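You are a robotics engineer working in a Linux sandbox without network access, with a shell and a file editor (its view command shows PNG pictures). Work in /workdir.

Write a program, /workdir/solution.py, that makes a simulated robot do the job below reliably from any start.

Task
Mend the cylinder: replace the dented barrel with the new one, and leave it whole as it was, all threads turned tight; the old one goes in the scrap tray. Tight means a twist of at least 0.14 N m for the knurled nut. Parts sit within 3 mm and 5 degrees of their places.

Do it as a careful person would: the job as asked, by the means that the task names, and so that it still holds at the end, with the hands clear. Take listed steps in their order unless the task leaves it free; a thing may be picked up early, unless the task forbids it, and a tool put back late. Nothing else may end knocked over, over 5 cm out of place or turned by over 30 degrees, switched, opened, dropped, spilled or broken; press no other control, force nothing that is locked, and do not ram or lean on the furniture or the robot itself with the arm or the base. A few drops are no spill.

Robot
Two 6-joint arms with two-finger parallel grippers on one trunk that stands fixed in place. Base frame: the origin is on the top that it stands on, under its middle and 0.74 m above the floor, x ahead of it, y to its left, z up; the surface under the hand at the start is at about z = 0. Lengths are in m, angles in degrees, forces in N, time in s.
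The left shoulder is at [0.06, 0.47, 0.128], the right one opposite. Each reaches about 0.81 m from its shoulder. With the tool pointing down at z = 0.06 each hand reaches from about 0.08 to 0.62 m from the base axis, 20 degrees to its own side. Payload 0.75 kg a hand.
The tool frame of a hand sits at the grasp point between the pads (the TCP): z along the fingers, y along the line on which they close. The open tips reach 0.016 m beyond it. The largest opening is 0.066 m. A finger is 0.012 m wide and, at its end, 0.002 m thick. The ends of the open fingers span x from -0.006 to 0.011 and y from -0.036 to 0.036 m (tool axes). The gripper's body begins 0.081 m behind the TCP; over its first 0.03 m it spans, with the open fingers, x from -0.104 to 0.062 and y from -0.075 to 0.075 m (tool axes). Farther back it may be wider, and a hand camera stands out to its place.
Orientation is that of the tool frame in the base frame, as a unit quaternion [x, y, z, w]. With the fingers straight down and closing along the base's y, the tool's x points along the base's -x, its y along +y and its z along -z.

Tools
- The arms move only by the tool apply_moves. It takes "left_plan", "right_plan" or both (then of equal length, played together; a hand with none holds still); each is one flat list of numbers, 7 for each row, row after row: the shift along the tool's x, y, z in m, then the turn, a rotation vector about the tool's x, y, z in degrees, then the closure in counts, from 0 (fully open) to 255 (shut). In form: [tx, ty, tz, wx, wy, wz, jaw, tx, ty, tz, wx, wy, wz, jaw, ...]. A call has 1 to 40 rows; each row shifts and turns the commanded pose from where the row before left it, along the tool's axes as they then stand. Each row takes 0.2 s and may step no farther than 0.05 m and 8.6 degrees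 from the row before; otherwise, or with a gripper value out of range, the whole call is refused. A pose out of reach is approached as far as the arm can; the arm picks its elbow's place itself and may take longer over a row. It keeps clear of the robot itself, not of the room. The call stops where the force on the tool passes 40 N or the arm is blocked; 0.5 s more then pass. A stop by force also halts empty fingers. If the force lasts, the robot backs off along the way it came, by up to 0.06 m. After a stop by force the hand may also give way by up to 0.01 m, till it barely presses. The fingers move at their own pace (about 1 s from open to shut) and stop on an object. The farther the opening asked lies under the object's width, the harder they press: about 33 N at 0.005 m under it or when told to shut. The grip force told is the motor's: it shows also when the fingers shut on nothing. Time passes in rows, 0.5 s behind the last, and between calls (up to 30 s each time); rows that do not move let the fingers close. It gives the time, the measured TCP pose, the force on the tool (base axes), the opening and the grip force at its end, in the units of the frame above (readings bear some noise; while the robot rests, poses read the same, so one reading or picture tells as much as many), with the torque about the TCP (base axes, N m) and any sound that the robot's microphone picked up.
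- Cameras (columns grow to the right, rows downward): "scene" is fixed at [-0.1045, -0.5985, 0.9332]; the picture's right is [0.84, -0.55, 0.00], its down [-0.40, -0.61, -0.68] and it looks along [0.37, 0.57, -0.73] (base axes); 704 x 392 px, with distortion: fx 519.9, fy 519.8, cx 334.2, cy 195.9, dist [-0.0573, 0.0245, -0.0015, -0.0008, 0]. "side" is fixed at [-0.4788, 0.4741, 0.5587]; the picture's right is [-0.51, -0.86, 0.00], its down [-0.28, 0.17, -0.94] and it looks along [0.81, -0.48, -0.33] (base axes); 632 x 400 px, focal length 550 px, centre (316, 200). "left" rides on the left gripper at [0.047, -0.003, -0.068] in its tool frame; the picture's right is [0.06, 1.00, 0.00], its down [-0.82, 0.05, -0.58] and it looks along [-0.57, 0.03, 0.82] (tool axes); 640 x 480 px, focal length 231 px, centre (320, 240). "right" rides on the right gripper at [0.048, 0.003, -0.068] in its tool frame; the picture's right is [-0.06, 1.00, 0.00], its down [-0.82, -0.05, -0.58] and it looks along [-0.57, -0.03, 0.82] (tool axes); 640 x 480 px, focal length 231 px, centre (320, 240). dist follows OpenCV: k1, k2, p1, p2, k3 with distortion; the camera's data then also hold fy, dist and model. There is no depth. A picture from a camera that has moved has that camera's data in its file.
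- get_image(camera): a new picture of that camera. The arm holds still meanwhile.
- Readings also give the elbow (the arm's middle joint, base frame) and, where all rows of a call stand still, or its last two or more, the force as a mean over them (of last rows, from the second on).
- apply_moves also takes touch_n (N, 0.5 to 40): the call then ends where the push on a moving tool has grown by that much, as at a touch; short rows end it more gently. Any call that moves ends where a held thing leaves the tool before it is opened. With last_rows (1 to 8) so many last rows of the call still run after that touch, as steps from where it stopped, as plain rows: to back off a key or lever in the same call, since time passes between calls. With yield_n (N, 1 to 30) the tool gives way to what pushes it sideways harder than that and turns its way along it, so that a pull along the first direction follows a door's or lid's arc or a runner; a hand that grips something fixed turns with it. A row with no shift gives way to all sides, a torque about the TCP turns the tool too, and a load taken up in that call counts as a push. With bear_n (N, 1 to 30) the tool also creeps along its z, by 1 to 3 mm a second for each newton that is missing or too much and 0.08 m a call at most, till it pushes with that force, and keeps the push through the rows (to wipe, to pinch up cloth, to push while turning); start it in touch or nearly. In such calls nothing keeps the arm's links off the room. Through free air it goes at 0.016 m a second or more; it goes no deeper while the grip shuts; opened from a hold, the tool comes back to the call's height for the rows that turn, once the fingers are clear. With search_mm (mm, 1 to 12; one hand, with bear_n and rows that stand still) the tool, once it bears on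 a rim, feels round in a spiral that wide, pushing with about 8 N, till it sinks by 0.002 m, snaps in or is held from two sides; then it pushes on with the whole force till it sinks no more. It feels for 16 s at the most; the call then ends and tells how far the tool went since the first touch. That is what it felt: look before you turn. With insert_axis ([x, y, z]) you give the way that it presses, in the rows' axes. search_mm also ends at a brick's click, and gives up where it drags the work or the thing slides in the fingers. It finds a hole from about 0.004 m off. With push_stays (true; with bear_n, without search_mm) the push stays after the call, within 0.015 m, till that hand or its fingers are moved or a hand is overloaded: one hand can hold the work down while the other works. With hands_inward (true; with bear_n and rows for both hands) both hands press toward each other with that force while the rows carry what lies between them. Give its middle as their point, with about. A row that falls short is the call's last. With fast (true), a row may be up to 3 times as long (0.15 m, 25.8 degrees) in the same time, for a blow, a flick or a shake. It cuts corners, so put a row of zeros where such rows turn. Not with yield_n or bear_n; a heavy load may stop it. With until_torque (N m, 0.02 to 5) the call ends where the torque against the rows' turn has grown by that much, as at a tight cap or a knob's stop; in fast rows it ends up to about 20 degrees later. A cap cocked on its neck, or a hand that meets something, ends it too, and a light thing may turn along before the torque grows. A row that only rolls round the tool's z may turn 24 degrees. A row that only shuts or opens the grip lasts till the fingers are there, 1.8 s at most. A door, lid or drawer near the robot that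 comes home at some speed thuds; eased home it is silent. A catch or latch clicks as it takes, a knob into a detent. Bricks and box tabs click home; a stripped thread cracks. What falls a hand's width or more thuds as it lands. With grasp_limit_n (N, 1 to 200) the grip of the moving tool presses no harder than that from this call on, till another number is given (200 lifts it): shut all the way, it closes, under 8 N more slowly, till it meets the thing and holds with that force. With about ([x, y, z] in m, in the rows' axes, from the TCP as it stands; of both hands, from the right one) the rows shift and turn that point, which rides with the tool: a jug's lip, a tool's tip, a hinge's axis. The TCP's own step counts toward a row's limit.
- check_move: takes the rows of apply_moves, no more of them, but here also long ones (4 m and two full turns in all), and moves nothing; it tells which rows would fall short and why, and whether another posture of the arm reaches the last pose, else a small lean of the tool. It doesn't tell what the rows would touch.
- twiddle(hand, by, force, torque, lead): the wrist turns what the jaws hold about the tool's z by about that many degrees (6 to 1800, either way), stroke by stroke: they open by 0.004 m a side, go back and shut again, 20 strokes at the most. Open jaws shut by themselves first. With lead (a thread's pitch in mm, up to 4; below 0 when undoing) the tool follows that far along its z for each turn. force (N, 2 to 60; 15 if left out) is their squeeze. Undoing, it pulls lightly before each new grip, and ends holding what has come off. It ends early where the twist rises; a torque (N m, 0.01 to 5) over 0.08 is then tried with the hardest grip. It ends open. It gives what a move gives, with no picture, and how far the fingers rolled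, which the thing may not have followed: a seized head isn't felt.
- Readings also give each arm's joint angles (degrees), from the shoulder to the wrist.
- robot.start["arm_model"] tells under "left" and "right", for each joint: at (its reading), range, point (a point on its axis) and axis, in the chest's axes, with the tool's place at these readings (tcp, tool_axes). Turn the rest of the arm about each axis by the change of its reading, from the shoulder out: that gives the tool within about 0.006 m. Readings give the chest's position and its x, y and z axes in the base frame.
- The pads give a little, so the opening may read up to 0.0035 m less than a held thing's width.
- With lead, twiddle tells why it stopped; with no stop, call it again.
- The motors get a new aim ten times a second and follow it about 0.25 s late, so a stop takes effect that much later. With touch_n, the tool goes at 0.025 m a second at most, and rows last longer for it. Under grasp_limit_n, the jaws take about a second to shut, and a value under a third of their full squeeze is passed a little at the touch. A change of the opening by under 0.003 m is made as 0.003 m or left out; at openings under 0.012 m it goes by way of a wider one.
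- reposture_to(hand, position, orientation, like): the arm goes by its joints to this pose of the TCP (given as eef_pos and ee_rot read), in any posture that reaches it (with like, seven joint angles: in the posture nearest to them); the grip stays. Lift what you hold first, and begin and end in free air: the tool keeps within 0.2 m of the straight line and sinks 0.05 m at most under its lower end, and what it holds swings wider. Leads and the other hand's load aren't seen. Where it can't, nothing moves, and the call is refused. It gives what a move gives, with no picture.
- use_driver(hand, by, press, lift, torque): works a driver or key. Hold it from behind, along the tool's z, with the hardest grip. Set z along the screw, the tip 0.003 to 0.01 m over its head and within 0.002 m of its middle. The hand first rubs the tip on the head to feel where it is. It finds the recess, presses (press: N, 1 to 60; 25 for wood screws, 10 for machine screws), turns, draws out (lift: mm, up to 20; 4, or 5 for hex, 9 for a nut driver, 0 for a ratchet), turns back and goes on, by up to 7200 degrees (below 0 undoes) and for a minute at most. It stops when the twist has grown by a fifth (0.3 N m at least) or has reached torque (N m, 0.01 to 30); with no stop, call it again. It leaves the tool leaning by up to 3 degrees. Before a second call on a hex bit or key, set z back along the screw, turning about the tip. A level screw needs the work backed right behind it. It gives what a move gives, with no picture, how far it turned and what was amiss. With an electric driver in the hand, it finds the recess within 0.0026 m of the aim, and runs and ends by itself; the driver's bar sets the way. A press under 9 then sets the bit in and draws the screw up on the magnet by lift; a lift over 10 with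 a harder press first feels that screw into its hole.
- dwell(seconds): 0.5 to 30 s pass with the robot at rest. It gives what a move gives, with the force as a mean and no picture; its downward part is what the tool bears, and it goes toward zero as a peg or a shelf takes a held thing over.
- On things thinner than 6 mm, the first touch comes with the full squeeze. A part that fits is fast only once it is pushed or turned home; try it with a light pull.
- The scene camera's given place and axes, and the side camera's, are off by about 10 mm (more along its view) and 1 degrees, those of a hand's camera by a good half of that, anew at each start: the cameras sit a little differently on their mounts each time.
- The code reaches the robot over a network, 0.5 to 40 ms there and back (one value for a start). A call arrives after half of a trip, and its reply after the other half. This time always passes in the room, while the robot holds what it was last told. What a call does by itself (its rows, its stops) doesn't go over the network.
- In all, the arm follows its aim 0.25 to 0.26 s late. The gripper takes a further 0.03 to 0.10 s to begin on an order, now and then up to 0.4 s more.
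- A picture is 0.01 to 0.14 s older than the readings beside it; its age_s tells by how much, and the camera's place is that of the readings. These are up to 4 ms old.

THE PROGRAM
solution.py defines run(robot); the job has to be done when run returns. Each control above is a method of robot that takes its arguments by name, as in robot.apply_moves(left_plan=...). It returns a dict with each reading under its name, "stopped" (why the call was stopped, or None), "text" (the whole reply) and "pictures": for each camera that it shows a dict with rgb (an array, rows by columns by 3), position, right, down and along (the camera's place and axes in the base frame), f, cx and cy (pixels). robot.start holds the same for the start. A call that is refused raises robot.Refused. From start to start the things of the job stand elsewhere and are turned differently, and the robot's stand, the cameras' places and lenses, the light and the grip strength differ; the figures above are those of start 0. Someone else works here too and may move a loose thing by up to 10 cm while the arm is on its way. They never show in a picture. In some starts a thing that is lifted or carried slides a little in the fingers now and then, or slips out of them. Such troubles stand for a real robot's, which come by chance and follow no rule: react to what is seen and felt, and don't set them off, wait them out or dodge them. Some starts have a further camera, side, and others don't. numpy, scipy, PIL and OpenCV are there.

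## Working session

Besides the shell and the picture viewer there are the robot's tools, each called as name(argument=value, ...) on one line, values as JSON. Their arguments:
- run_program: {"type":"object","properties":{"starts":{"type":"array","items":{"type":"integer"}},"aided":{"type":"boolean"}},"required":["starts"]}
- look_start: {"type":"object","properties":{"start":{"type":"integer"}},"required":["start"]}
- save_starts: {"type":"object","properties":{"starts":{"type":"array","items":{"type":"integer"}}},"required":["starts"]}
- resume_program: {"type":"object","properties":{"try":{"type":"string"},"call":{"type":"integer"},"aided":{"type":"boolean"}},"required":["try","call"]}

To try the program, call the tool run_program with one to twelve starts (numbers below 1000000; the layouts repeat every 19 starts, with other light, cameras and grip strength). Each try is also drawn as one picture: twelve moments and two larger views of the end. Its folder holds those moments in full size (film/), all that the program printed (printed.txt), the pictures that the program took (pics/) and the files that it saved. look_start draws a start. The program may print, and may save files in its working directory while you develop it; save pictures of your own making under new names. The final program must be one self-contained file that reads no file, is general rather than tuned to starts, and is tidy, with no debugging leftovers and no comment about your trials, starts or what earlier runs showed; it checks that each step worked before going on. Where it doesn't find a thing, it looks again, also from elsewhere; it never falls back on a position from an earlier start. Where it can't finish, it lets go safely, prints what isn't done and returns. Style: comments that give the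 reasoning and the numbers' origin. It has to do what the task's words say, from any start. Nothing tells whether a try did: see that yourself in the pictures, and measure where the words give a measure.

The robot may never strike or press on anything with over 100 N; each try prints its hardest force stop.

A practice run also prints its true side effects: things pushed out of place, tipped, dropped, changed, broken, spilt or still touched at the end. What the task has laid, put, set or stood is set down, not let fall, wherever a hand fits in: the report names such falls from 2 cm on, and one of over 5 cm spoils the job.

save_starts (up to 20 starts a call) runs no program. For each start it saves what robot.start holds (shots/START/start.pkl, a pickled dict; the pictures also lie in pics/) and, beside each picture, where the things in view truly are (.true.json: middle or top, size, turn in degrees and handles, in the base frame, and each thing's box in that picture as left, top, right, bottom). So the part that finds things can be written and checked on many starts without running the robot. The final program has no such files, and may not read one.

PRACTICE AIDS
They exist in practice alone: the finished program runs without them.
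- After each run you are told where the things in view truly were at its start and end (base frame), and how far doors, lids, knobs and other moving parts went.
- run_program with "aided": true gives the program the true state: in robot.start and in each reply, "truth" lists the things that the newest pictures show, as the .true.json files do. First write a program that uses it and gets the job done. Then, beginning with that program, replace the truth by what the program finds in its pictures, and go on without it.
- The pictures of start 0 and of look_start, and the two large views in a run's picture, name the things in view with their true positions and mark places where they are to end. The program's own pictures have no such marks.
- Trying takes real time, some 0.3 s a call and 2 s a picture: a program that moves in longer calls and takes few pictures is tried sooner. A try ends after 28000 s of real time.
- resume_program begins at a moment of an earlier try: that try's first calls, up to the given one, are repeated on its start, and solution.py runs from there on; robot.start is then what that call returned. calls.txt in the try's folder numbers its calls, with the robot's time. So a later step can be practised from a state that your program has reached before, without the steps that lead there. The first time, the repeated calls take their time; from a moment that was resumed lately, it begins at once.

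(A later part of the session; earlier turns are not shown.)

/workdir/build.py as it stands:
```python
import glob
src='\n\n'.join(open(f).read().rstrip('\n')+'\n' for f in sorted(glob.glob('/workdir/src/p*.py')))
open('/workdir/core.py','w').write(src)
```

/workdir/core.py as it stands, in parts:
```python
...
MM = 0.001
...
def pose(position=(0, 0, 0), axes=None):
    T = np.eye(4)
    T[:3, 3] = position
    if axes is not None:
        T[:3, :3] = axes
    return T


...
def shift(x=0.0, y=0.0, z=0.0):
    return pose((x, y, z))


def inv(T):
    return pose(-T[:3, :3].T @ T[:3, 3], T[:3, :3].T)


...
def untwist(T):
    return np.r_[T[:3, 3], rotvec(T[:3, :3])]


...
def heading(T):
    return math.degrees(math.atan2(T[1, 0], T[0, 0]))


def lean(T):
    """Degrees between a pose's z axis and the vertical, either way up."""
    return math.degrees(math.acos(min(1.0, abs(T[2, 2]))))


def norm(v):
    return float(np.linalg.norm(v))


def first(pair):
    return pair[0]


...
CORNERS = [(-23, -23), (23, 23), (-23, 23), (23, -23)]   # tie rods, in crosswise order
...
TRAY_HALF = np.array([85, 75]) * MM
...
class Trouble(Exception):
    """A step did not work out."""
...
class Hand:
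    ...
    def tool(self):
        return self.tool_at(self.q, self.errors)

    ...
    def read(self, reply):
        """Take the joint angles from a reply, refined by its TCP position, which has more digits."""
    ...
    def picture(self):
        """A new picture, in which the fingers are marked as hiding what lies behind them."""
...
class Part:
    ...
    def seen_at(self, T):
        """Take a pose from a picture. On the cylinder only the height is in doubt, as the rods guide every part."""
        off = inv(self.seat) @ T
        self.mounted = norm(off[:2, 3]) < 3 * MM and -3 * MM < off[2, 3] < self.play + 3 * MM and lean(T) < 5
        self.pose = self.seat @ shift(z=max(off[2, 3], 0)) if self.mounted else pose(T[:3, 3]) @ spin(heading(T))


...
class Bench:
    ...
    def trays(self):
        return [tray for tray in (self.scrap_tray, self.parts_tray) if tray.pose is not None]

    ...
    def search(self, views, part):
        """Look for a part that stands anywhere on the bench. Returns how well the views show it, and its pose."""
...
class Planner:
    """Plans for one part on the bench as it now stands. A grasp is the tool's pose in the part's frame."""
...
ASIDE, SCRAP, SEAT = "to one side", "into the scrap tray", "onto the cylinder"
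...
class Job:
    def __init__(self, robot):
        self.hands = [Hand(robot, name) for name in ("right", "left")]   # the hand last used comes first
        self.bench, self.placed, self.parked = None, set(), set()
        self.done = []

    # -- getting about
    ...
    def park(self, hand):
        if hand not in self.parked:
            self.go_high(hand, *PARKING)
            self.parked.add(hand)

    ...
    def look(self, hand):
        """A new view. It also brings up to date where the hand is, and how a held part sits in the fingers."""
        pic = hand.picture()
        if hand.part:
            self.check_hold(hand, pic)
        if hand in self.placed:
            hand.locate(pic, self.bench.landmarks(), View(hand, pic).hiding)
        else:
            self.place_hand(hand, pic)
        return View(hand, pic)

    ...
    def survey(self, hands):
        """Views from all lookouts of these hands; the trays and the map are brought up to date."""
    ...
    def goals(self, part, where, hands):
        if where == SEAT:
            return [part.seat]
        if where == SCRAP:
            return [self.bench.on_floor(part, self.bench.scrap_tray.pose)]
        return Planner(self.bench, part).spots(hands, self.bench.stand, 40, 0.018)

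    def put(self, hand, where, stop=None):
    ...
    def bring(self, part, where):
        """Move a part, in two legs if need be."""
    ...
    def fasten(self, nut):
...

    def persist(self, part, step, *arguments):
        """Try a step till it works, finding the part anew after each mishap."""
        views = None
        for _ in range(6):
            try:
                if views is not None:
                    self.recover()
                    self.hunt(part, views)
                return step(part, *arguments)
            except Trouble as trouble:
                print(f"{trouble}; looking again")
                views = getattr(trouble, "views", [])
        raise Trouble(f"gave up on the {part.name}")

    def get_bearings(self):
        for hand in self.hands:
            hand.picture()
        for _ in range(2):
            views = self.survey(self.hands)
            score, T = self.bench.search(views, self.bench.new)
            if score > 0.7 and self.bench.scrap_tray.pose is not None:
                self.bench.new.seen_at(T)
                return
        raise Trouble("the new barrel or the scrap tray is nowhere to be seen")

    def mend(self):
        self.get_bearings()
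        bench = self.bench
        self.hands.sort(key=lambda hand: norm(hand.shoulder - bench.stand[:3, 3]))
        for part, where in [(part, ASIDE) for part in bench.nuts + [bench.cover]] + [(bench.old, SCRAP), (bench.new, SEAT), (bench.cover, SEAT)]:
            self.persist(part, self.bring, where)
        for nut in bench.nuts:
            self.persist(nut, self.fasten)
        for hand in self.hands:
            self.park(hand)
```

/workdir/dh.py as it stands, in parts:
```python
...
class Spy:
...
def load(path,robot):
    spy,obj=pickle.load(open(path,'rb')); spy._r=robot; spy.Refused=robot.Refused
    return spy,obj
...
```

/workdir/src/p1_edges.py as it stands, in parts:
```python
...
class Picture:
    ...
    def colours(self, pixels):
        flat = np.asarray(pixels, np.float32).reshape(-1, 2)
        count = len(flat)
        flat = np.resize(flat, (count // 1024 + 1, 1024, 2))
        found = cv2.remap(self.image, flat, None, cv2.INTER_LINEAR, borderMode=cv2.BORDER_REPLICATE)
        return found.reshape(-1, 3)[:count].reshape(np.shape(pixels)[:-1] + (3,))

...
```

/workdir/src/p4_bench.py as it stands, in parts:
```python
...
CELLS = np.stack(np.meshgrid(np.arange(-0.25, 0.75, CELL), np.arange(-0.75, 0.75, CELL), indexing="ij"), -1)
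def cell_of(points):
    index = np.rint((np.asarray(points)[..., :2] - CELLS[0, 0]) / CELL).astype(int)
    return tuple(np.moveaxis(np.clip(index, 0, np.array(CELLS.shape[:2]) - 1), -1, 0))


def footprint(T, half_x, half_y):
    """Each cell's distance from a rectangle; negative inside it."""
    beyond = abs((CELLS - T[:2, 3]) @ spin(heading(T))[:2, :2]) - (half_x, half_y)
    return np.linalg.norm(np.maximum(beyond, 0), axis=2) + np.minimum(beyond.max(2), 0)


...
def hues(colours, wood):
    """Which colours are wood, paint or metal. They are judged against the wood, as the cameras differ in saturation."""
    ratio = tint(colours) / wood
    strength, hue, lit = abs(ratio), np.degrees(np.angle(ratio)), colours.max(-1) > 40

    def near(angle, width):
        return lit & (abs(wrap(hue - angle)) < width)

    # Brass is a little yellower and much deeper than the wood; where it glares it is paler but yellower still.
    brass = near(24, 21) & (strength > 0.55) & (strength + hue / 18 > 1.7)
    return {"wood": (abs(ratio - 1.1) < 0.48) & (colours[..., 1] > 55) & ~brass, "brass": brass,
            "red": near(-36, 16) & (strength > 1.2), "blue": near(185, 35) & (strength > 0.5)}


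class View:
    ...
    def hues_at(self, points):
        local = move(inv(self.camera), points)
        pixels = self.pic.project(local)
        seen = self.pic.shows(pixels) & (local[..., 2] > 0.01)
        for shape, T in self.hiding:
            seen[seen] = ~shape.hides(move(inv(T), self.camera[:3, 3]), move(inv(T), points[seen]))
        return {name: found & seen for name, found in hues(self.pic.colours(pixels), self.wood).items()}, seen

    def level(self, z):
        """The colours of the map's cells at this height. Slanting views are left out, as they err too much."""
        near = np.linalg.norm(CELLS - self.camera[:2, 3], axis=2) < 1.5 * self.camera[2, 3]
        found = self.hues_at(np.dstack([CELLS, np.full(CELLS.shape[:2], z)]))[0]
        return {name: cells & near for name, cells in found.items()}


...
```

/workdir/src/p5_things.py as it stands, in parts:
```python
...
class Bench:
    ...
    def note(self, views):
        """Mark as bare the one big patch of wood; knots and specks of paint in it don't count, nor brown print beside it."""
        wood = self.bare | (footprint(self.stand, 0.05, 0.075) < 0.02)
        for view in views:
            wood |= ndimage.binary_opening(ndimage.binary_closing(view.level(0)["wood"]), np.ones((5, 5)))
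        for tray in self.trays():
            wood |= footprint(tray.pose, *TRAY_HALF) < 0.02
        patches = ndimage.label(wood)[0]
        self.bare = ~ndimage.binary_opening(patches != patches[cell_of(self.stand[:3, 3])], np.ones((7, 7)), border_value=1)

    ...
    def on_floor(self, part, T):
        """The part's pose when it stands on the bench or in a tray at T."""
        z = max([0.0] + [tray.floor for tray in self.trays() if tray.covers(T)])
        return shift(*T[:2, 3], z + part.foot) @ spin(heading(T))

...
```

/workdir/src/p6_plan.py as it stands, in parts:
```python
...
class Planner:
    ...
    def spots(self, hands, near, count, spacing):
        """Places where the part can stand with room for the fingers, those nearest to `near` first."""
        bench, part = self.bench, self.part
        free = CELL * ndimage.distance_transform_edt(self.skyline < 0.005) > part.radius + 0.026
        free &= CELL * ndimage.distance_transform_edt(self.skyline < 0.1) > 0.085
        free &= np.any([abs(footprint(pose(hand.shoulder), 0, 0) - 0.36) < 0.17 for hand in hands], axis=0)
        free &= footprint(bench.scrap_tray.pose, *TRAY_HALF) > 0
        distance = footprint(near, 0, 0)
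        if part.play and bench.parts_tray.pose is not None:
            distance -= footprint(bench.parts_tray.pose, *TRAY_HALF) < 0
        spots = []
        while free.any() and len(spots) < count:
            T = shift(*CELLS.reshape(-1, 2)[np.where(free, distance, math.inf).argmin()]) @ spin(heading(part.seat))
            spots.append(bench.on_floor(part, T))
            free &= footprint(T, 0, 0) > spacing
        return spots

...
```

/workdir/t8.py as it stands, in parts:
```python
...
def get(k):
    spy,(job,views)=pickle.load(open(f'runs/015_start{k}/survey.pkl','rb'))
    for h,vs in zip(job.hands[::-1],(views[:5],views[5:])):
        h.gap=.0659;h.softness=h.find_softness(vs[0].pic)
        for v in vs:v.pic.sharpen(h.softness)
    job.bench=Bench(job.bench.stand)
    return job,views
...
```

View /workdir/v/a.png

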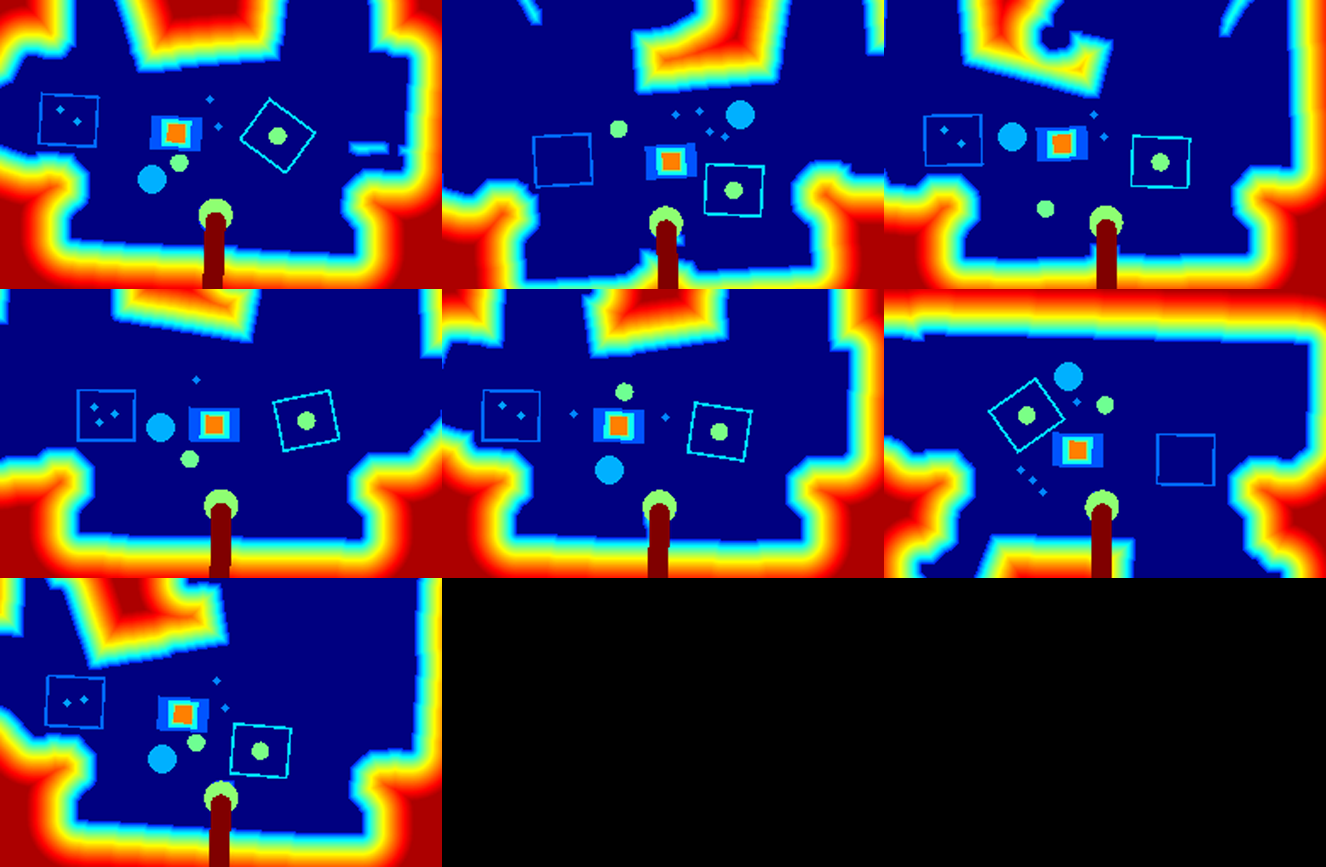

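```bash
cd /workdir; python3 - <<'E'
s=open('src/p5_things.py').read()
s=s.replace('''        wood = self.bare | (footprint(self.stand, 0.05, 0.075) < 0.02)
        for view in views:
            wood |= ndimage.binary_opening(ndimage.binary_closing(view.level(0)["wood"]), np.ones((5, 5)))
''','''        levels = [view.level(0) for view in views]
        votes = sum(ndimage.binary_opening(ndimage.binary_closing(level["wood"]), np.ones((5, 5))).astype(int) for level in levels)
        # Near the cylinder one view is enough, as most are blocked by it. Elsewhere white card can pass for wood in one.
        needed = np.where(footprint(self.stand, 0, 0) < 0.13, 0, 0.4 * sum(level["seen"].astype(int) for level in levels))
        wood = self.bare | (votes > needed) | (footprint(self.stand, 0.05, 0.075) < 0.02)
''')
open('src/p5_things.py','w').write(s)
s=open('src/p4_bench.py').read()
s=s.replace('''        return {name: found & seen for name, found in hues(self.pic.colours(pixels), self.wood).items()}, seen
''','''        return {"seen": seen, **{name: found & seen for name, found in hues(self.pic.colours(pixels), self.wood).items()}}
''').replace("np.full(CELLS.shape[:2], z)]))[0]","np.full(CELLS.shape[:2], z)]))").replace("(abs(ratio - 1.1) < 0.48)","(abs(ratio - 1.12) < 0.45)")
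open('src/p4_bench.py','w').write(s)
s=open('src/p6_plan.py').read()
s=s.replace('''        distance = footprint(near, 0, 0)
        if part.play and bench.parts_tray.pose is not None:
            distance -= footprint(bench.parts_tray.pose, *TRAY_HALF) < 0
        spots = []
''','''        spots, distance = [], footprint(near, 0, 0)
        if part.play and bench.parts_tray.pose is not None:
            slots = [bench.parts_tray.pose @ shift(1.35 * x * MM, 1.2 * y * MM) for x, y in CORNERS]
            spots = [bench.on_floor(part, T) for T in slots if free[cell_of(T[:3, 3])]]
            if spots:
                return spots
''').replace('''those nearest to `near` first."""''','''those nearest to `near` first; nuts go into the parts tray."""''')
open('src/p6_plan.py','w').write(s)
E
python3 build.py; python3 t9.py | cut -c1-150
```

```text
3 0.95 nut:l t0 c0.1/0.1 | nut:l t0 c0.2/0.3 | nut:l t0 c0.2/1.5 | nut:l t0 c0.2/1.7 | end:l t0 c0.2/0.7 | den:l t35 c0.2/1.8 | new:l t25 c2.0/0.1 | e
4 0.93 nut:r t0 c0.1/1.0 | nut:r t0 c0.4/0.8 | nut:r t0 c0.1/0.6 | nut:r t0 c0.1/0.9 | end:r t0 c0.1/1.6 | den:r t0 c0.8/0.0 | new:l t15 c0.1/0.4 | en
6 0.9 nut:l t0 c0.2/0.2 | nut:l t0 c0.2/0.3 | nut:l t0 c0.2/1.5 | nut:l t0 c0.2/1.8 | end:l t0 c0.4/0.7 | den:l t35 c0.3/0.1 | new:l t0 c0.0/1.5 | end
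7 0.87 nut:l t0 c1.0/0.1 | nut:l t0 c0.2/0.4 | nut:l t0 c0.1/0.5 | nut:l t0 c1.9/0.5 | end:l t0 c0.2/0.8 | den:r t15 c1.0/0.1 | new:l t25 c0.3/0.2 | e
12 0.9 nut:l t0 c0.1/0.2 | nut:l t0 c0.2/0.3 | nut:l t0 c0.2/1.8 | nut:l t0 c0.2/1.6 | end:l t0 c0.2/0.6 | den:l t35 c0.2/1.5 | new:l t15 c1.4/0.2 | e
15 0.81 nut:l t0 c0.1/1.0 | nut:l t0 c0.1/1.0 | nut:l t0 c0.1/1.0 | nut:l t0 c0.1/1.0 | end:l t0 c0.1/1.1 | den:l t0 c0.4/0.0 | new:l t15 c0.1/0.1 | e
18 0.94 nut:l t0 c0.2/0.2 | nut:l t0 c0.2/0.3 | nut:l t0 c0.2/1.4 | nut:l t0 c0.2/1.6 | end:l t0 c0.2/0.3 | den:l t25 c0.2/0.0 | new:l t35 c1.0/0.3 | 
```

View /workdir/v/a.png

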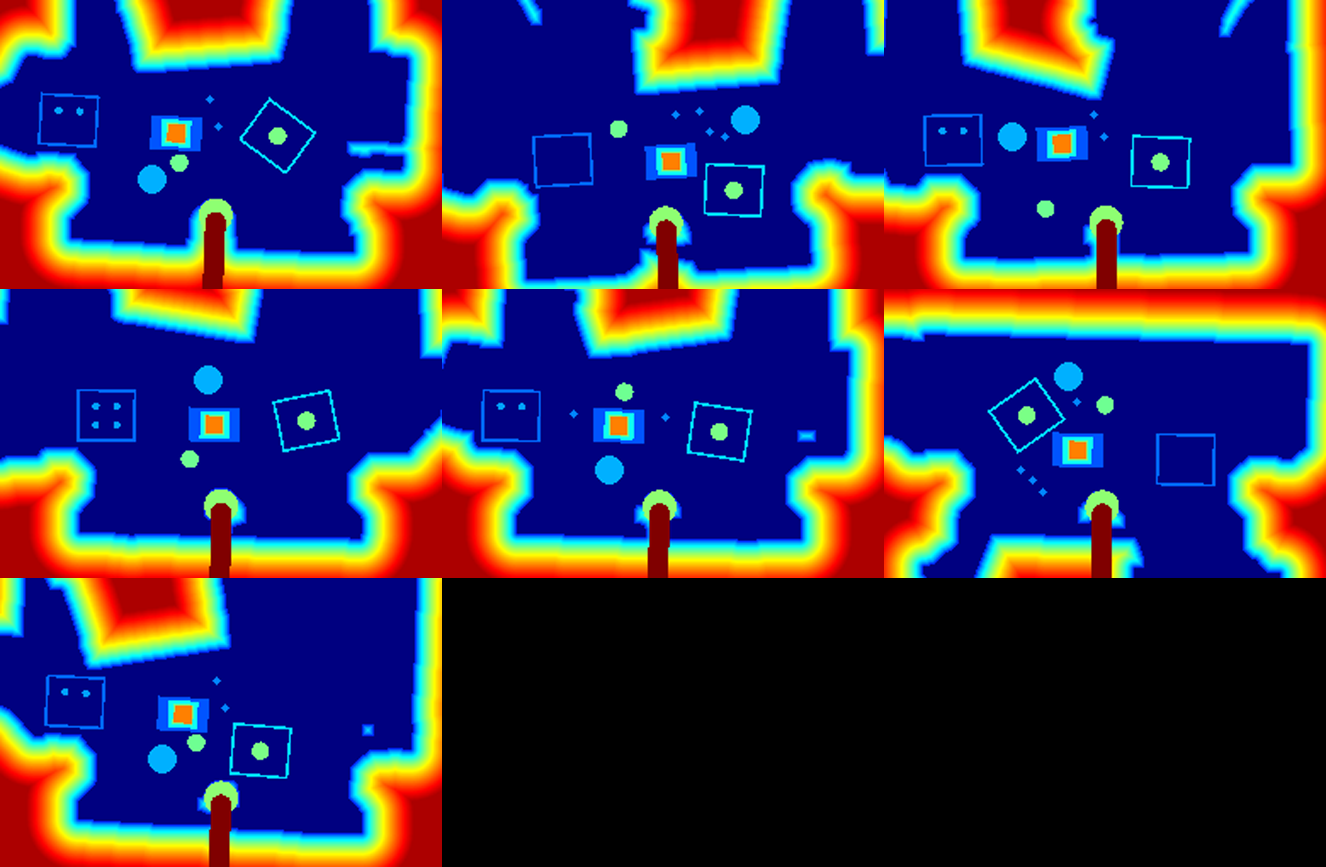

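```bash
cd /workdir; python3 - <<'E'
s=open('src/p7_job.py').read()
s=s.replace('''        return Planner(self.bench, part).spots(hands, self.bench.stand, 40, 0.018)
''','''        # On the arm's own side of the cylinder, and far enough from it for the gripper's body to turn.
        towards = (hands[0].shoulder - self.bench.stand[:3, 3]) * [1, 1, 0]
        return Planner(self.bench, part).spots(hands, pose(0.17 * towards / norm(towards)) @ self.bench.stand, 30, 0.02)
''')
a=s.index('    def get_bearings(self')
s=s[:a]+'''    def get_bearings(self):
        for hand in self.hands:
            hand.picture()
        for _ in range(2):
            views = self.survey(self.hands)
            score, T = self.bench.search(views, self.bench.new)
            if score > 0.7 and self.bench.scrap_tray.pose is not None:
                self.bench.new.seen_at(T)
                self.hands.sort(key=lambda hand: norm(hand.shoulder - self.bench.stand[:3, 3]))
                return
        raise Trouble("the new barrel or the scrap tray is nowhere to be seen")

    def mend(self):
        if self.bench is None:
            self.get_bearings()
            bench = self.bench
            self.steps = [(part, ASIDE) for part in bench.nuts + [bench.cover]] + [(bench.old, SCRAP)]
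            self.steps += [(part, SEAT) for part in [bench.new, bench.cover] + bench.nuts]
        while self.steps:
            self.persist(*self.steps[0])
            self.steps.pop(0)
        for hand in self.hands:
            self.park(hand)
'''
s=s.replace("def persist(self, part, step, *arguments):","def persist(self, part, where):").replace("                return step(part, *arguments)\n","                return self.fasten(part) if part.play and where == SEAT else self.bring(part, where)\n")
s=s.replace("        self.done = []\n","        self.steps = []\n")
open('src/p7_job.py','w').write(s)
E
python3 build.py; cat > dev.py <<'E'
"""dev harness: logs every step of core.Job into log.txt, checkpoints before each step"""
from dh import *
import core,traceback,functools
LOG=None;ROB=None
def log(*a):
    print(ROB.n,'t%.0f'%(ROB.log[-1][3].get('t',0) if ROB.log and 't' in ROB.log[-1][3] else ROB.t),*a,file=LOG,flush=True)
def fmt(T): d=untwist(T);return '[%.1f %.1f %.1f|%.1f %.1f %.1f]'%(*(d[:3]*1e3),*np.degrees(d[3:]))
def xy(T): return '(%.3f %.3f %.4f %d)'%(*T[:3,3],heading(T))
def hook(cls,name,before=None,after=None):
    f=getattr(cls,name)
    @functools.wraps(f)
    def g(s,*a,**k):
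        c=before(s,*a,**k) if before else None
        r=f(s,*a,**k)
        if after: after(s,r,c,*a,**k)
        return r
    setattr(cls,name,g)
def short(a): return {k:v for k,v in a.items() if 'plan' not in k}
def setup(robot):
    global LOG,ROB
    LOG=open('log.txt','w');ROB=robot;robot.t=0
    def call_after(s,r,c,rows,**k):
        robot.t=s.reply['t']
        if r: log('  STOP',s.name,k,r[:95],'F',s.reply[s.name+'_force'],'Mz',s.torque)
        snd=[l for l in s.reply['text'].split('\n') if 'sound' in l or 'thud' in l or 'crack' in l or 'click' in l]
        if snd: log('  SOUND',snd)
    hook(Hand,'call',None,call_after)
    hook(Hand,'locate',lambda s,*a:s.tool,lambda s,r,c,*a:s.score and log('   locate',s.name,r,'%.2f'%s.score,fmt(inv(c)@s.tool)))
    hook(Hand,'settle',lambda s,*a,**k:robot.n,lambda s,r,c,T,*a,**k:(not r or robot.n-c>5) and log('   settle',r,robot.n-c,fmt(inv(T)@s.tool)))
    hook(Job,'check_hold',lambda s,h,p:h.hold,lambda s,r,c,h,p:log('   hold %.2f'%h.hold_score,fmt(h.hold@inv(c)),h.gap))
    hook(Job,'confirm',lambda s,p,v:p.pose,lambda s,r,c,p,v:log('   confirm',p.name,r,'%.2f'%p.score,fmt(inv(c)@p.pose) if c is not None else '',p.mounted,'rise %.1f'%(p.rise*1e3) if p.mounted else xy(p.pose)))
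    hook(Job,'take',lambda s,h,p,t,g:log(' TAKE',p.name,h.name,'turn',t,'tilt %.0f'%lean(g),xy(p.pose)),lambda s,r,c,h,*a:log(' taken',h.gap,h.reply[h.name+'_gripper_force']))
    hook(Job,'put',lambda s,h,w,stop=None:log(' PUT',h.part.name,w,'via' if stop else ''))
    hook(Job,'line_up',None,lambda s,r,c,h,T,w:log('  lined',fmt(inv(T)@h.tool@h.hold)))
    hook(Job,'lower',None,lambda s,r,c,h,T:log('  lowered',r,fmt(inv(T)@h.tool@h.hold),xy(T)))
    hook(Job,'survey',lambda s,h:log(' SURVEY'),lambda s,r,c,h:log(' surveyed',[xy(t.pose) for t in s.bench.trays()],xy(s.bench.stand),xy(s.bench.origin)))
    hook(Bench,'search',None,lambda s,r,c,v,p:log('  search',p.name,'%.2f'%r[0],r[1] is not None and xy(r[1])))
    hook(Tray,'confirm',lambda s,v:s.pose,lambda s,r,c,v:log('   tray',s.colour,r,fmt(inv(c)@s.pose)))
    hook(Job,'tighten',None,lambda s,r,c,h,n,f:log('  tighten',r,'fric %.2f'%f,np.round(getattr(n,'torques',[]),2),h.gap,h.reply[h.name+'_gripper_force']))
    hook(Job,'recover',lambda s:log(' RECOVER',s.hands[0].gap))
    hook(Job,'place_hand',None,lambda s,r,c,h,p:log('   place',h.name,h in s.placed,'soft %.1f'%h.softness))
    def step(s,p,w):
        k=12-len(s.steps);log('STEP',k,p.name,w)
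        keep=robot.log;robot.log=[];pickle.dump((robot,s),open('step%d.pkl'%k,'wb'));robot.log=keep
    hook(Job,'persist',step)
    def pr(*a): log('SAY',*a);print(robot.n,*a)
    core.print=pr
def go(robot,resume=None):
    if resume: robot,job=load(resume,robot)
    else: robot=Spy(robot);job=Job(robot)
    setup(robot)
    try: job.mend();log('END')
    except Exception as e:
        log(traceback.format_exc());print('FAIL',robot.n,repr(e),traceback.format_exc().split('\n')[-5:-3])
    finally: pickle.dump(robot.log,open('calls.pkl','wb'))
E
cat > solution.py <<'E'
import sys; sys.path.insert(0,'/workdir')
import dev
def run(robot):
    dev.go(robot)
E
```

```text
(no output)
```

run_program(starts=[0,3,4,7], aided=true)

```text
start 0: the program ran to its end; ended at 577 s after 289 calls; force stops 0; side effects: none; picture: runs/016_start0/film.png
truly, at the start (base frame, m): new barrel middle [0.325, 0.144, 0.035], turned -49.0 degrees; end cover middle [0.235, 0.075, 0.149], turned -90.0 degrees; knurled nut middle [0.212, 0.098, 0.17], turned -90.0 degrees; knurled nut middle [0.258, 0.098, 0.17], turned -90.0 degrees; knurled nut middle [0.212, 0.052, 0.17], turned -90.0 degrees; knurled nut middle [0.258, 0.052, 0.17], turned -90.0 degrees; dented barrel middle [0.235, 0.075, 0.105], turned -90.0 degrees; scrap tray top [0.319, -0.163, 0.004], turned -79.0 degrees; leaflet middle [0.512, 0.198, 0.133], turned -83.0 degrees; blue parts tray middle [0.255, 0.395, 0.008], turned -90.0 degrees; scrap tray middle [0.319, -0.163, 0.018], turned -79.0 degrees
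truly, at the end (base frame, m): new barrel middle [0.325, 0.144, 0.035], turned -49.0 degrees; end cover middle [0.235, 0.075, 0.149], turned -90.0 degrees; knurled nut middle [0.226, 0.365, 0.014], turned -18.0 degrees; knurled nut middle [0.282, 0.425, 0.014], turned -29.0 degrees; knurled nut middle [0.275, 0.366, 0.014], turned -44.0 degrees; knurled nut middle [0.258, 0.052, 0.17], turned -90.0 degrees; dented barrel middle [0.235, 0.075, 0.105], turned -90.0 degrees; scrap tray top [0.319, -0.163, 0.004], turned -79.0 degrees; scrap tray middle [0.319, -0.163, 0.018], turned -79.0 degrees; leaflet middle [0.512, 0.198, 0.133], turned -83.0 degrees; blue parts tray middle [0.256, 0.394, 0.008], turned -90.0 degrees
193 the fingers touched something on their way to the nut 4; looking again
214 the fingers touched something on their way to the nut 4; looking again
233 the fingers touched something on their way to the nut 4; looking again
251 the fingers touched something on their way to the nut 4; looking again
271 the fingers touched something on their way to the nut 4; looking again
289 the fingers touched something on their way to the nut 4; looking again
FAIL 289 Trouble('gave up on the nut 4') ['    r=f(s,*a,**k)', '  File "/workdir/core.py", line 1512, in persist']

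start 3: the program ran to its end; ended at 518 s after 242 calls; force stops 1, the hardest at 73 N; side effects: cyl cover is still touched; cyl nut1 is still touched; picture: runs/016_start3/film.png
truly, at the start (base frame, m): new barrel middle [0.149, 0.111, 0.035], turned -29.0 degrees; end cover middle [0.235, 0.125, 0.149], turned -90.0 degrees; knurled nut middle [0.212, 0.148, 0.17], turned -90.0 degrees; knurled nut middle [0.258, 0.148, 0.17], turned -90.0 degrees; knurled nut middle [0.212, 0.102, 0.17], turned -90.0 degrees; knurled nut middle [0.258, 0.102, 0.17], turned -90.0 degrees; dented barrel middle [0.235, 0.125, 0.105], turned -90.0 degrees; scrap tray top [0.237, -0.172, 0.004], turned -123.0 degrees; leaflet middle [0.524, 0.049, 0.133], turned -82.0 degrees; blue parts tray middle [0.255, 0.445, 0.008], turned -90.0 degrees; scrap tray middle [0.237, -0.172, 0.018], turned -123.0 degrees
truly, at the end (base frame, m): new barrel middle [0.149, 0.111, 0.035], turned -29.0 degrees; end cover middle [0.151, 0.291, 0.014], turned -91.0 degrees; knurled nut middle [0.193, 0.272, 0.011], turned -53.0 degrees; knurled nut middle [0.285, 0.476, 0.014], turned -19.0 degrees; knurled nut middle [0.28, 0.41, 0.014], turned -35.0 degrees; knurled nut middle [0.129, 0.247, 0.01], turned -133.0 degrees; dented barrel middle [0.235, 0.125, 0.105], turned -90.0 degrees; scrap tray top [0.237, -0.172, 0.004], turned -123.0 degrees; blue parts tray middle [0.255, 0.445, 0.008], turned -90.0 degrees; scrap tray middle [0.237, -0.172, 0.018], turned -123.0 degrees; leaflet middle [0.524, 0.049, 0.133], turned -82.0 degrees
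237 stopped in row 6 (left hand): the force on the tool passed its limit at 73 N (the readings are from after the stop); the commanded pose is now the measured one; looking again
238 a move was refused: row 1 steps farther than a row can; nothing moved; looking again
239 a move was refused: row 1 steps farther than a row can; nothing moved; looking again
240 a move was refused: row 1 steps farther than a row can; nothing moved; looking again
241 a move was refused: row 1 steps farther than a row can; nothing moved; looking again
242 a move was refused: row 1 steps farther than a row can; nothing moved; looking again
FAIL 242 Trouble('gave up on the end cover') ['    r=f(s,*a,**k)', '  File "/workdir/core.py", line 1512, in persist']

start 4: the program ran to its end; ended at 491 s after 259 calls; force stops 1, the hardest at 40 N; side effects: none; picture: runs/016_start4/film.png
truly, at the start (base frame, m): new barrel middle [0.29, 0.124, 0.035], turned -133.0 degrees; end cover middle [0.185, -0.025, 0.149], turned -90.0 degrees; knurled nut middle [0.162, -0.002, 0.17], turned -90.0 degrees; knurled nut middle [0.208, -0.002, 0.17], turned -90.0 degrees; knurled nut middle [0.162, -0.048, 0.17], turned -90.0 degrees; knurled nut middle [0.208, -0.048, 0.17], turned -90.0 degrees; dented barrel middle [0.185, -0.025, 0.105], turned -90.0 degrees; scrap tray top [0.089, -0.203, 0.004], turned -96.0 degrees; leaflet middle [0.484, -0.139, 0.133], turned -88.0 degrees; scrap tray middle [0.089, -0.203, 0.018], turned -96.0 degrees; blue parts tray middle [0.205, 0.295, 0.008], turned -90.0 degrees
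truly, at the end (base frame, m): new barrel middle [0.29, 0.124, 0.035], turned -133.0 degrees; end cover middle [0.185, -0.025, 0.149], turned -90.0 degrees; knurled nut middle [0.162, -0.002, 0.17], turned -90.0 degrees; knurled nut middle [0.237, -0.248, 0.01], turned -135.0 degrees; knurled nut middle [0.223, -0.198, 0.01], turned -131.0 degrees; knurled nut middle [0.208, -0.048, 0.17], turned -90.0 degrees; dented barrel middle [0.185, -0.025, 0.105], turned -90.0 degrees; scrap tray top [0.089, -0.203, 0.004], turned -96.0 degrees; leaflet middle [0.484, -0.139, 0.133], turned -88.0 degrees; scrap tray middle [0.089, -0.203, 0.018], turned -96.0 degrees; blue parts tray middle [0.205, 0.295, 0.008], turned -90.0 degrees
82 the fingers touched something on their way to the nut 2; looking again
137 the nut 2 does not come off; looking again
158 the fingers touched something on their way to the nut 2; looking again
177 the fingers touched something on their way to the nut 2; looking again
249 stopped in row 8 (right hand): the force on the tool passed its limit at 40 N (the readings are from after the stop); the commanded pose is now the measured one; looking again
251 a move was refused: row 1 steps farther than a row can; nothing moved; looking again
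253 a move was refused: row 1 steps farther than a row can; nothing moved; looking again
255 a move was refused: row 1 steps farther than a row can; nothing moved; looking again
257 a move was refused: row 1 steps farther than a row can; nothing moved; looking again
259 a move was refused: row 1 steps farther than a row can; nothing moved; looking again
FAIL 259 Trouble('gave up on the nut 3') ['    r=f(s,*a,**k)', '  File "/workdir/core.py", line 1512, in persist']

start 7: the program ran to its end; ended at 1040 s after 537 calls; force stops 1, the hardest at 47 N; side effects: none; picture: runs/016_start7/film.png
truly, at the start (base frame, m): new barrel middle [0.133, 0.096, 0.035], turned 112.0 degrees; end cover middle [0.235, 0.025, 0.149], turned -90.0 degrees; knurled nut middle [0.212, 0.048, 0.17], turned -90.0 degrees; knurled nut middle [0.258, 0.048, 0.17], turned -90.0 degrees; knurled nut middle [0.212, 0.002, 0.17], turned -90.0 degrees; knurled nut middle [0.258, 0.002, 0.17], turned -90.0 degrees; dented barrel middle [0.235, 0.025, 0.105], turned -90.0 degrees; scrap tray top [0.25, -0.25, 0.004], turned -77.0 degrees; scrap tray middle [0.25, -0.25, 0.018], turned -77.0 degrees; blue parts tray middle [0.255, 0.345, 0.008], turned -90.0 degrees; leaflet middle [0.595, 0.106, 0.133], turned -99.0 degrees
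truly, at the end (base frame, m): new barrel middle [0.133, 0.096, 0.035], turned 112.0 degrees; end cover middle [0.176, 0.186, 0.014], turned -90.0 degrees; knurled nut middle [0.228, 0.373, 0.014], turned -13.0 degrees; knurled nut middle [0.283, 0.371, 0.014], turned -34.0 degrees; knurled nut middle [0.284, 0.31, 0.014], turned -28.0 degrees; knurled nut middle [0.229, 0.313, 0.014], turned -16.0 degrees; dented barrel middle [0.247, -0.255, 0.039], turned -137.0 degrees; scrap tray top [0.25, -0.25, 0.004], turned -77.0 degrees; scrap tray middle [0.25, -0.25, 0.018], turned -77.0 degrees; blue parts tray middle [0.257, 0.344, 0.008], turned -90.0 degrees
30 the fingers touched something on their way to the nut 1; looking again
49 the fingers touched something on their way to the nut 1; looking again
70 the fingers touched something on their way to the nut 1; looking again
88 the fingers touched something on their way to the nut 1; looking again
255 the fingers touched something on their way to the nut 4; looking again
275 the fingers touched something on their way to the nut 4; looking again
298 the fingers touched something on their way to the nut 4; looking again
316 the fingers touched something on their way to the nut 4; looking again
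419 stopped in row 3 (right hand): the force on the tool passed its limit at 47 N (the readings are from after the stop); the commanded pose is now the measured one; looking again
478 the new barrel is not where it was; looking again
533 the fingers did not close on the new barrel; looking again
534 the right hand cannot reach [ 0.236 -0.358  0.209]; looking again
535 the right hand cannot reach [ 0.235 -0.358  0.209]; looking again
536 the right hand cannot reach [ 0.235 -0.358  0.21 ]; looking again
537 the right hand cannot reach [ 0.235 -0.358  0.21 ]; looking again
FAIL 537 Trouble('gave up on the new barrel') ['    r=f(s,*a,**k)', '  File "/workdir/core.py", line 1512, in persist']
```

```bash
cd /workdir; cut -c1-170 runs/016_start0/log.txt | sed -n '8,50p'; echo; grep -A12 "STEP 3" runs/016_start0/log.txt | cut -c1-220
```

```text
22 t54    locate left True 0.86 [1.6 -1.3 0.6|0.0 0.2 0.0]
24 t57    locate left True 0.91 [0.6 -0.7 0.2|0.1 0.1 0.0]
24 t57  surveyed ['(0.327 -0.176 0.0000 -78)', '(0.254 0.383 0.0000 -89)'] (0.240 0.063 0.0000 0) (0.004 -0.016 0.0000 1)
24 t57   search new barrel 0.90 (0.330 0.134 0.0000 0)
24 t57 STEP 0 nut 1 to one side
24 t57  TAKE nut 1 left turn 270 tilt 0 (0.218 0.040 0.1600 0)
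28 t68    locate left True 0.91 [1.3 -0.6 0.4|0.0 0.0 0.1]
28 t68    confirm nut 1 True 0.90 [0.0 0.0 0.0|0.0 0.0 0.0] True rise 0.0
46 t94    settle False 12 [-0.4 -1.2 -0.7|0.3 0.0 -3.6]
67 t152    hold 0.96 [-0.8 0.0 0.5|0.1 -0.2 0.0] 0.0205
67 t152    locate left True 0.85 [1.0 -0.8 0.2|0.1 -0.0 0.0]
67 t152  taken 0.0205 32.8
67 t152  PUT nut 1 to one side 
71 t161    hold 0.97 [-0.4 0.1 0.3|0.1 -0.0 -0.0] 0.0203
71 t161    tray blue True [-0.6 2.2 0.0|0.0 0.0 -0.0]
73 t164    hold 0.95 [-0.5 -0.0 0.5|-0.1 2.4 0.0] 0.0203
76 t168   STOP left {'touch_n': 3.5} stopped in row 3 (left hand): the force on the tool changed by as much as was asked; the comman F [1.2, -0.2, -2.6] Mz 0.04
77 t169   STOP left {'touch_n': 7} stopped in row 4 (left hand): the force on the tool changed by as much as was asked; the comman F [-0.2, 0.1, 1.0] Mz -0.01
77 t169   lowered True [-6.0 -0.5 -1.0|-0.3 2.5 -0.2] (0.282 0.352 0.0055 -29)
80 t172    confirm nut 1 True 0.97 [-0.0 0.1 0.0|0.0 0.0 0.0] False (0.276 0.355 0.0045 60)
80 t172 STEP 1 nut 2 to one side
80 t172  TAKE nut 2 left turn 270 tilt 0 (0.263 0.087 0.1600 0)
85 t180    locate left True 0.85 [0.9 -0.0 -0.1|0.1 0.0 0.0]
85 t180    confirm nut 2 True 0.77 [0.0 0.0 0.0|0.0 0.0 0.0] True rise 0.0
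97 t193    settle True 7 [-0.2 -0.5 -0.7|-0.1 -0.2 -0.0]
112 t221    settle True 6 [0.4 0.3 1.1|0.1 0.1 -0.2]
125 t264    hold 0.96 [-0.2 -0.1 1.2|0.1 0.2 -0.0] 0.0205
125 t264    locate left True 0.91 [0.7 -1.0 0.1|0.1 0.0 0.1]
125 t264  taken 0.0205 32.5
125 t264  PUT nut 2 to one side 
128 t273    hold 0.97 [-0.2 0.0 0.2|0.1 -0.4 -0.0] 0.0203
128 t273    tray blue True [-0.3 0.9 0.0|0.0 0.0 0.0]
130 t276    hold 0.91 [0.4 0.0 0.7|-0.1 0.3 0.0] 0.0203
132 t279   STOP left {'touch_n': 3.5} stopped in row 7 (left hand): the force on the tool changed by as much as was asked; the comman F [-1.2, -0.3, 2.7] Mz 0.0
132 t279   lowered True [-0.8 -0.7 -0.5|0.1 -0.2 -0.2] (0.283 0.415 0.0055 -14)
135 t282    confirm nut 2 True 0.90 [-0.0 0.0 -0.3|0.0 0.0 0.0] False (0.282 0.415 0.0046 75)
135 t282 STEP 2 nut 3 to one side
135 t282  TAKE nut 3 left turn 270 tilt 0 (0.217 0.086 0.1600 0)
140 t291    locate left True 0.86 [0.6 -0.4 0.0|0.1 0.0 0.1]
140 t291    confirm nut 3 True 0.86 [0.0 0.0 0.0|0.0 0.0 0.0] True rise 0.0
151 t304    settle True 6 [-0.4 0.5 0.7|0.2 -0.6 -0.0]
173 t369    hold 0.97 [-1.2 0.1 1.0|-0.1 0.6 0.0] 0.0207
173 t369    locate left True 0.87 [0.8 -0.5 -0.1|0.1 -0.1 -0.0]

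184 t386 STEP 3 nut 4 to one side
184 t386  TAKE nut 4 left turn 270 tilt 0 (0.264 0.041 0.1600 0)
189 t395    locate left True 0.90 [0.6 -0.4 0.1|0.1 0.1 0.0]
189 t395    confirm nut 4 True 0.95 [0.0 0.0 0.0|0.0 0.0 0.0] True rise 0.0
193 t399   STOP left {'touch_n': 6} stopped in row 2 (left hand): the force on the tool changed by as much as was asked; the comman F [-3.4, 5.5, -3.3] Mz 0.01
193 t399 SAY the fingers touched something on their way to the nut 4; looking again
193 t399  RECOVER 0.0329
195 t401  SURVEY
197 t405    locate left True 0.91 [0.3 -0.4 -0.1|0.1 0.1 -0.0]
199 t412    locate left True 0.89 [0.9 -0.6 0.4|0.1 0.0 0.0]
201 t419    locate left True 0.80 [0.1 -0.5 0.8|-0.0 0.1 0.0]
203 t422    locate left True 0.81 [-0.1 -0.4 -0.5|0.0 0.1 0.0]
205 t425    locate left True 0.90 [0.6 0.2 -0.1|0.2 0.1 -0.0]
```

```bash
cd /workdir; grep -B14 -A3 "73 N" runs/016_start3/log.txt | cut -c1-200 | head -20; echo; grep -B8 -A2 "at 40 N" runs/016_start4/log.txt | cut -c1-200| head -12; echo;  grep -B8 "come off" runs/016_start4/log.txt | cut -c1-220; echo; sed -n '/STEP 5/,$p' runs/016_start7/log.txt | grep -v "locate" | cut -c1-200 | head -50
```

```text
213 t481 STEP 4 end cover to one side
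213 t481  TAKE end cover left turn 270 tilt 0 (0.256 0.129 0.1400 -3)
217 t488    locate left True 0.90 [0.1 -0.1 -0.2|0.2 -0.1 0.0]
217 t488    confirm end cover True 0.95 [0.0 0.0 0.0|0.0 0.0 0.0] True rise 0.0
219 t489    locate left True 0.88 [-0.2 -0.1 -0.0|0.1 -0.1 0.0]
219 t489    confirm end cover True 0.93 [0.0 0.0 -0.0|0.0 0.0 0.0] True rise 0.0
226 t498    hold 0.95 [0.8 -0.1 0.3|-0.1 0.0 -0.0] 0.0595
226 t498    locate left True 0.84 [0.2 -0.3 -0.0|0.1 -0.1 0.1]
226 t498  taken 0.0595 32.3
226 t498  PUT end cover to one side 
229 t502    hold 0.95 [-0.0 -0.0 0.0|-0.0 0.0 0.0] 0.0595
229 t502    locate left True 0.89 [0.4 -0.9 -1.1|0.1 -0.0 -0.0]
231 t510    hold 0.94 [-0.0 0.0 0.1|-0.1 -0.1 -0.0] 0.0595
231 t510    locate left True 0.67 [0.8 -0.6 0.3|0.1 0.0 0.0]
237 t516   STOP left {} stopped in row 6 (left hand): the force on the tool passed its limit at 73 N (the readings are  F [-0.1, -1.3, 8.1] Mz 0.04
237 t516 SAY stopped in row 6 (left hand): the force on the tool passed its limit at 73 N (the readings are from after the stop); the commanded pose is now the measured one; looking again
237 t516  RECOVER 0.0595
237 t516  PUT end cover to one side 
238 t516 SAY a move was refused: row 1 steps farther than a row can; nothing moved; looking again

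221 t452   STOP right {'touch_n': 3.5} stopped in row 6 (right hand): the force on the tool changed by as much as was asked; the comma F [-1.3, -2.3, -1.2] Mz -0.06
221 t452   lowered True [-2.5 -1.7 -1.2|-0.2 0.3 -0.4] (0.245 -0.240 0.0015 63)
224 t455    confirm nut 2 True 0.78 [-0.5 0.4 0.5|0.0 0.0 0.0] False (0.245 -0.242 0.0008 -27)
224 t455 STEP 2 nut 3 to one side
224 t455  TAKE nut 3 right turn 90 tilt 0 (0.155 -0.001 0.1600 3)
229 t462    locate right True 0.87 [0.9 0.1 0.1|-0.1 0.0 0.0]
229 t462    confirm nut 3 True 0.98 [0.0 0.0 0.0|0.0 0.0 0.0] True rise 0.0
241 t471    settle False 12 [70.6 9.3 -2.4|-1.7 1.0 6.8]
249 t486   STOP right {} stopped in row 8 (right hand): the force on the tool passed its limit at 40 N (the readings are F [-3.5, -4.4, -0.1] Mz -0.04
249 t486 SAY stopped in row 8 (right hand): the force on the tool passed its limit at 40 N (the readings are from after the stop); the commanded pose is now the measured one; looking again
249 t486  RECOVER 0.0321
251 t487 SAY a move was refused: row 1 steps farther than a row can; nothing moved; looking again

95 t211    locate right True 0.82 [0.6 -0.0 -0.2|-0.2 -0.1 0.0]
95 t211  surveyed ['(0.095 -0.207 0.0000 86)', '(0.180 0.295 0.0000 -86)'] (0.179 -0.023 0.0000 3) (-0.006 -0.008 0.0000 2)
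95 t211    confirm nut 2 True 0.97 [0.0 0.0 0.0|0.0 0.0 0.0] True rise 0.0
95 t211  TAKE nut 2 right turn 90 tilt 0 (0.201 0.001 0.1600 3)
99 t218    locate right True 0.86 [0.8 0.1 0.0|-0.2 -0.1 -0.1]
99 t218    confirm nut 2 True 0.88 [0.0 0.0 0.9|0.0 0.0 0.0] True rise 0.9
113 t232    settle True 9 [0.4 0.2 0.2|0.1 0.1 0.0]
137 t294   STOP right {'touch_n': 12} stopped in row 3 (right hand): the force on the tool changed by as much as was asked; the comma F [1.0, 3.7, 9.7] Mz -0.03
137 t294 SAY the nut 2 does not come off; looking again

411 t818 STEP 5 dented barrel into the scrap tray
411 t818  TAKE dented barrel right turn 90 tilt 15 (0.243 0.017 0.0700 -1)
416 t831    confirm dented barrel True 0.90 [0.0 0.0 0.6|0.0 0.0 0.0] True rise 0.6
418 t834    confirm dented barrel True 0.91 [0.0 0.0 -0.5|0.0 0.0 0.0] True rise 0.1
419 t835   STOP right {} stopped in row 3 (right hand): the force on the tool passed its limit at 47 N (the readings are F [-0.3, 0.6, 8.0] Mz -0.23
419 t835 SAY stopped in row 3 (right hand): the force on the tool passed its limit at 47 N (the readings are from after the stop); the commanded pose is now the measured one; looking again
419 t835  RECOVER 0.0657
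421 t838  SURVEY
431 t859  surveyed ['(0.254 -0.258 0.0000 -78)', '(0.270 0.333 0.0000 87)'] (0.243 0.017 0.0000 -1) (0.001 -0.003 0.0000 -1)
431 t859    confirm dented barrel True 0.93 [0.0 0.0 0.5|0.0 0.0 0.0] True rise 0.6
431 t859  TAKE dented barrel right turn 90 tilt 25 (0.243 0.017 0.0706 -1)
434 t865    confirm dented barrel True 0.92 [0.0 0.0 -0.4|0.0 0.0 0.0] True rise 0.2
436 t866    confirm dented barrel True 0.93 [0.0 0.0 -0.1|0.0 0.0 0.0] True rise 0.1
452 t883    settle False 12 [1.0 0.6 0.9|-0.1 0.1 -0.2]
454 t890   STOP right {'touch_n': 12} stopped in row 21 (right hand): the force on the tool changed by as much as was asked; the comm F [1.4, 4.0, 3.2] Mz 0.01
455 t890    hold 0.78 [-1.2 -0.0 -0.7|-0.1 5.2 0.0] 0.0521
455 t890  taken 0.0521 32.6
455 t890  PUT dented barrel into the scrap tray 
459 t897    hold 0.65 [2.8 -0.0 -0.3|-0.2 -20.8 0.1] 0.0521
459 t897    tray red True [-1.6 1.6 0.0|0.0 0.0 -0.6]
461 t900    hold 0.78 [1.3 0.0 -0.5|0.1 -2.8 -0.0] 0.0521
469 t911    settle True 8 [0.8 0.5 -0.1|-0.1 -0.6 0.3]
470 t913   STOP right {'touch_n': 3.5} stopped in row 6 (right hand): the force on the tool changed by as much as was asked; the comma F [0.2, 0.1, 3.8] Mz 0.04
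470 t913   lowered True [-5.3 -2.6 -0.7|-0.7 0.2 0.4] (0.254 -0.258 0.0055 41)
473 t916    confirm dented barrel True 0.82 [-0.6 0.2 -0.2|0.0 0.0 0.0] False (0.251 -0.263 0.0047 -47)
473 t916 STEP 6 new barrel onto the cylinder
473 t916  TAKE new barrel right turn 60 tilt 25 (0.143 0.093 0.0000 0)
478 t923    confirm new barrel False 0.41 [0.0 0.0 0.0|0.0 0.0 0.0] False (0.143 0.093 0.0000 0)
478 t923 SAY the new barrel is not where it was; looking again
478 t923  RECOVER 0.0661
480 t925  SURVEY
490 t940  surveyed ['(0.254 -0.259 0.0000 -78)', '(0.270 0.333 0.0000 87)'] (0.243 0.017 0.0000 -1) (0.001 -0.003 0.0000 0)
490 t940    confirm new barrel True 0.88 [-0.3 -1.5 -1.5|0.0 0.0 -0.0] False (0.142 0.091 -0.0015 0)
490 t940  TAKE new barrel right turn 60 tilt 25 (0.142 0.091 -0.0015 0)
493 t943    confirm new barrel True 0.88 [-0.5 -0.7 -0.8|0.0 0.0 -0.0] False (0.142 0.090 -0.0023 0)
495 t944    confirm new barrel True 0.86 [0.1 0.6 -0.5|0.0 0.0 -0.0] False (0.142 0.091 -0.0029 0)
515 t970    settle False 20 [238.8 -206.9 -825.3|176.6 -4.5 12.0]
532 t1033    settle False 12 [251.6 -306.0 -268.6|-5.3 82.7 60.2]
533 t1035 SAY the fingers did not close on the new barrel; looking again
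533 t1035  RECOVER 0.0
534 t1037 SAY the right hand cannot reach [ 0.236 -0.358  0.209]; looking again
534 t1037  RECOVER 0.0661
535 t1038 SAY the right hand cannot reach [ 0.235 -0.358  0.209]; looking again
535 t1038  RECOVER 0.0661
536 t1039 SAY the right hand cannot reach [ 0.235 -0.358  0.21 ]; looking again
536 t1039  RECOVER 0.0661
537 t1040 SAY the right hand cannot reach [ 0.235 -0.358  0.21 ]; looking again
537 t1040 Traceback (most recent call last):
  File "/workdir/dev.py", line 52, in go
    try: job.mend();log('END')
```

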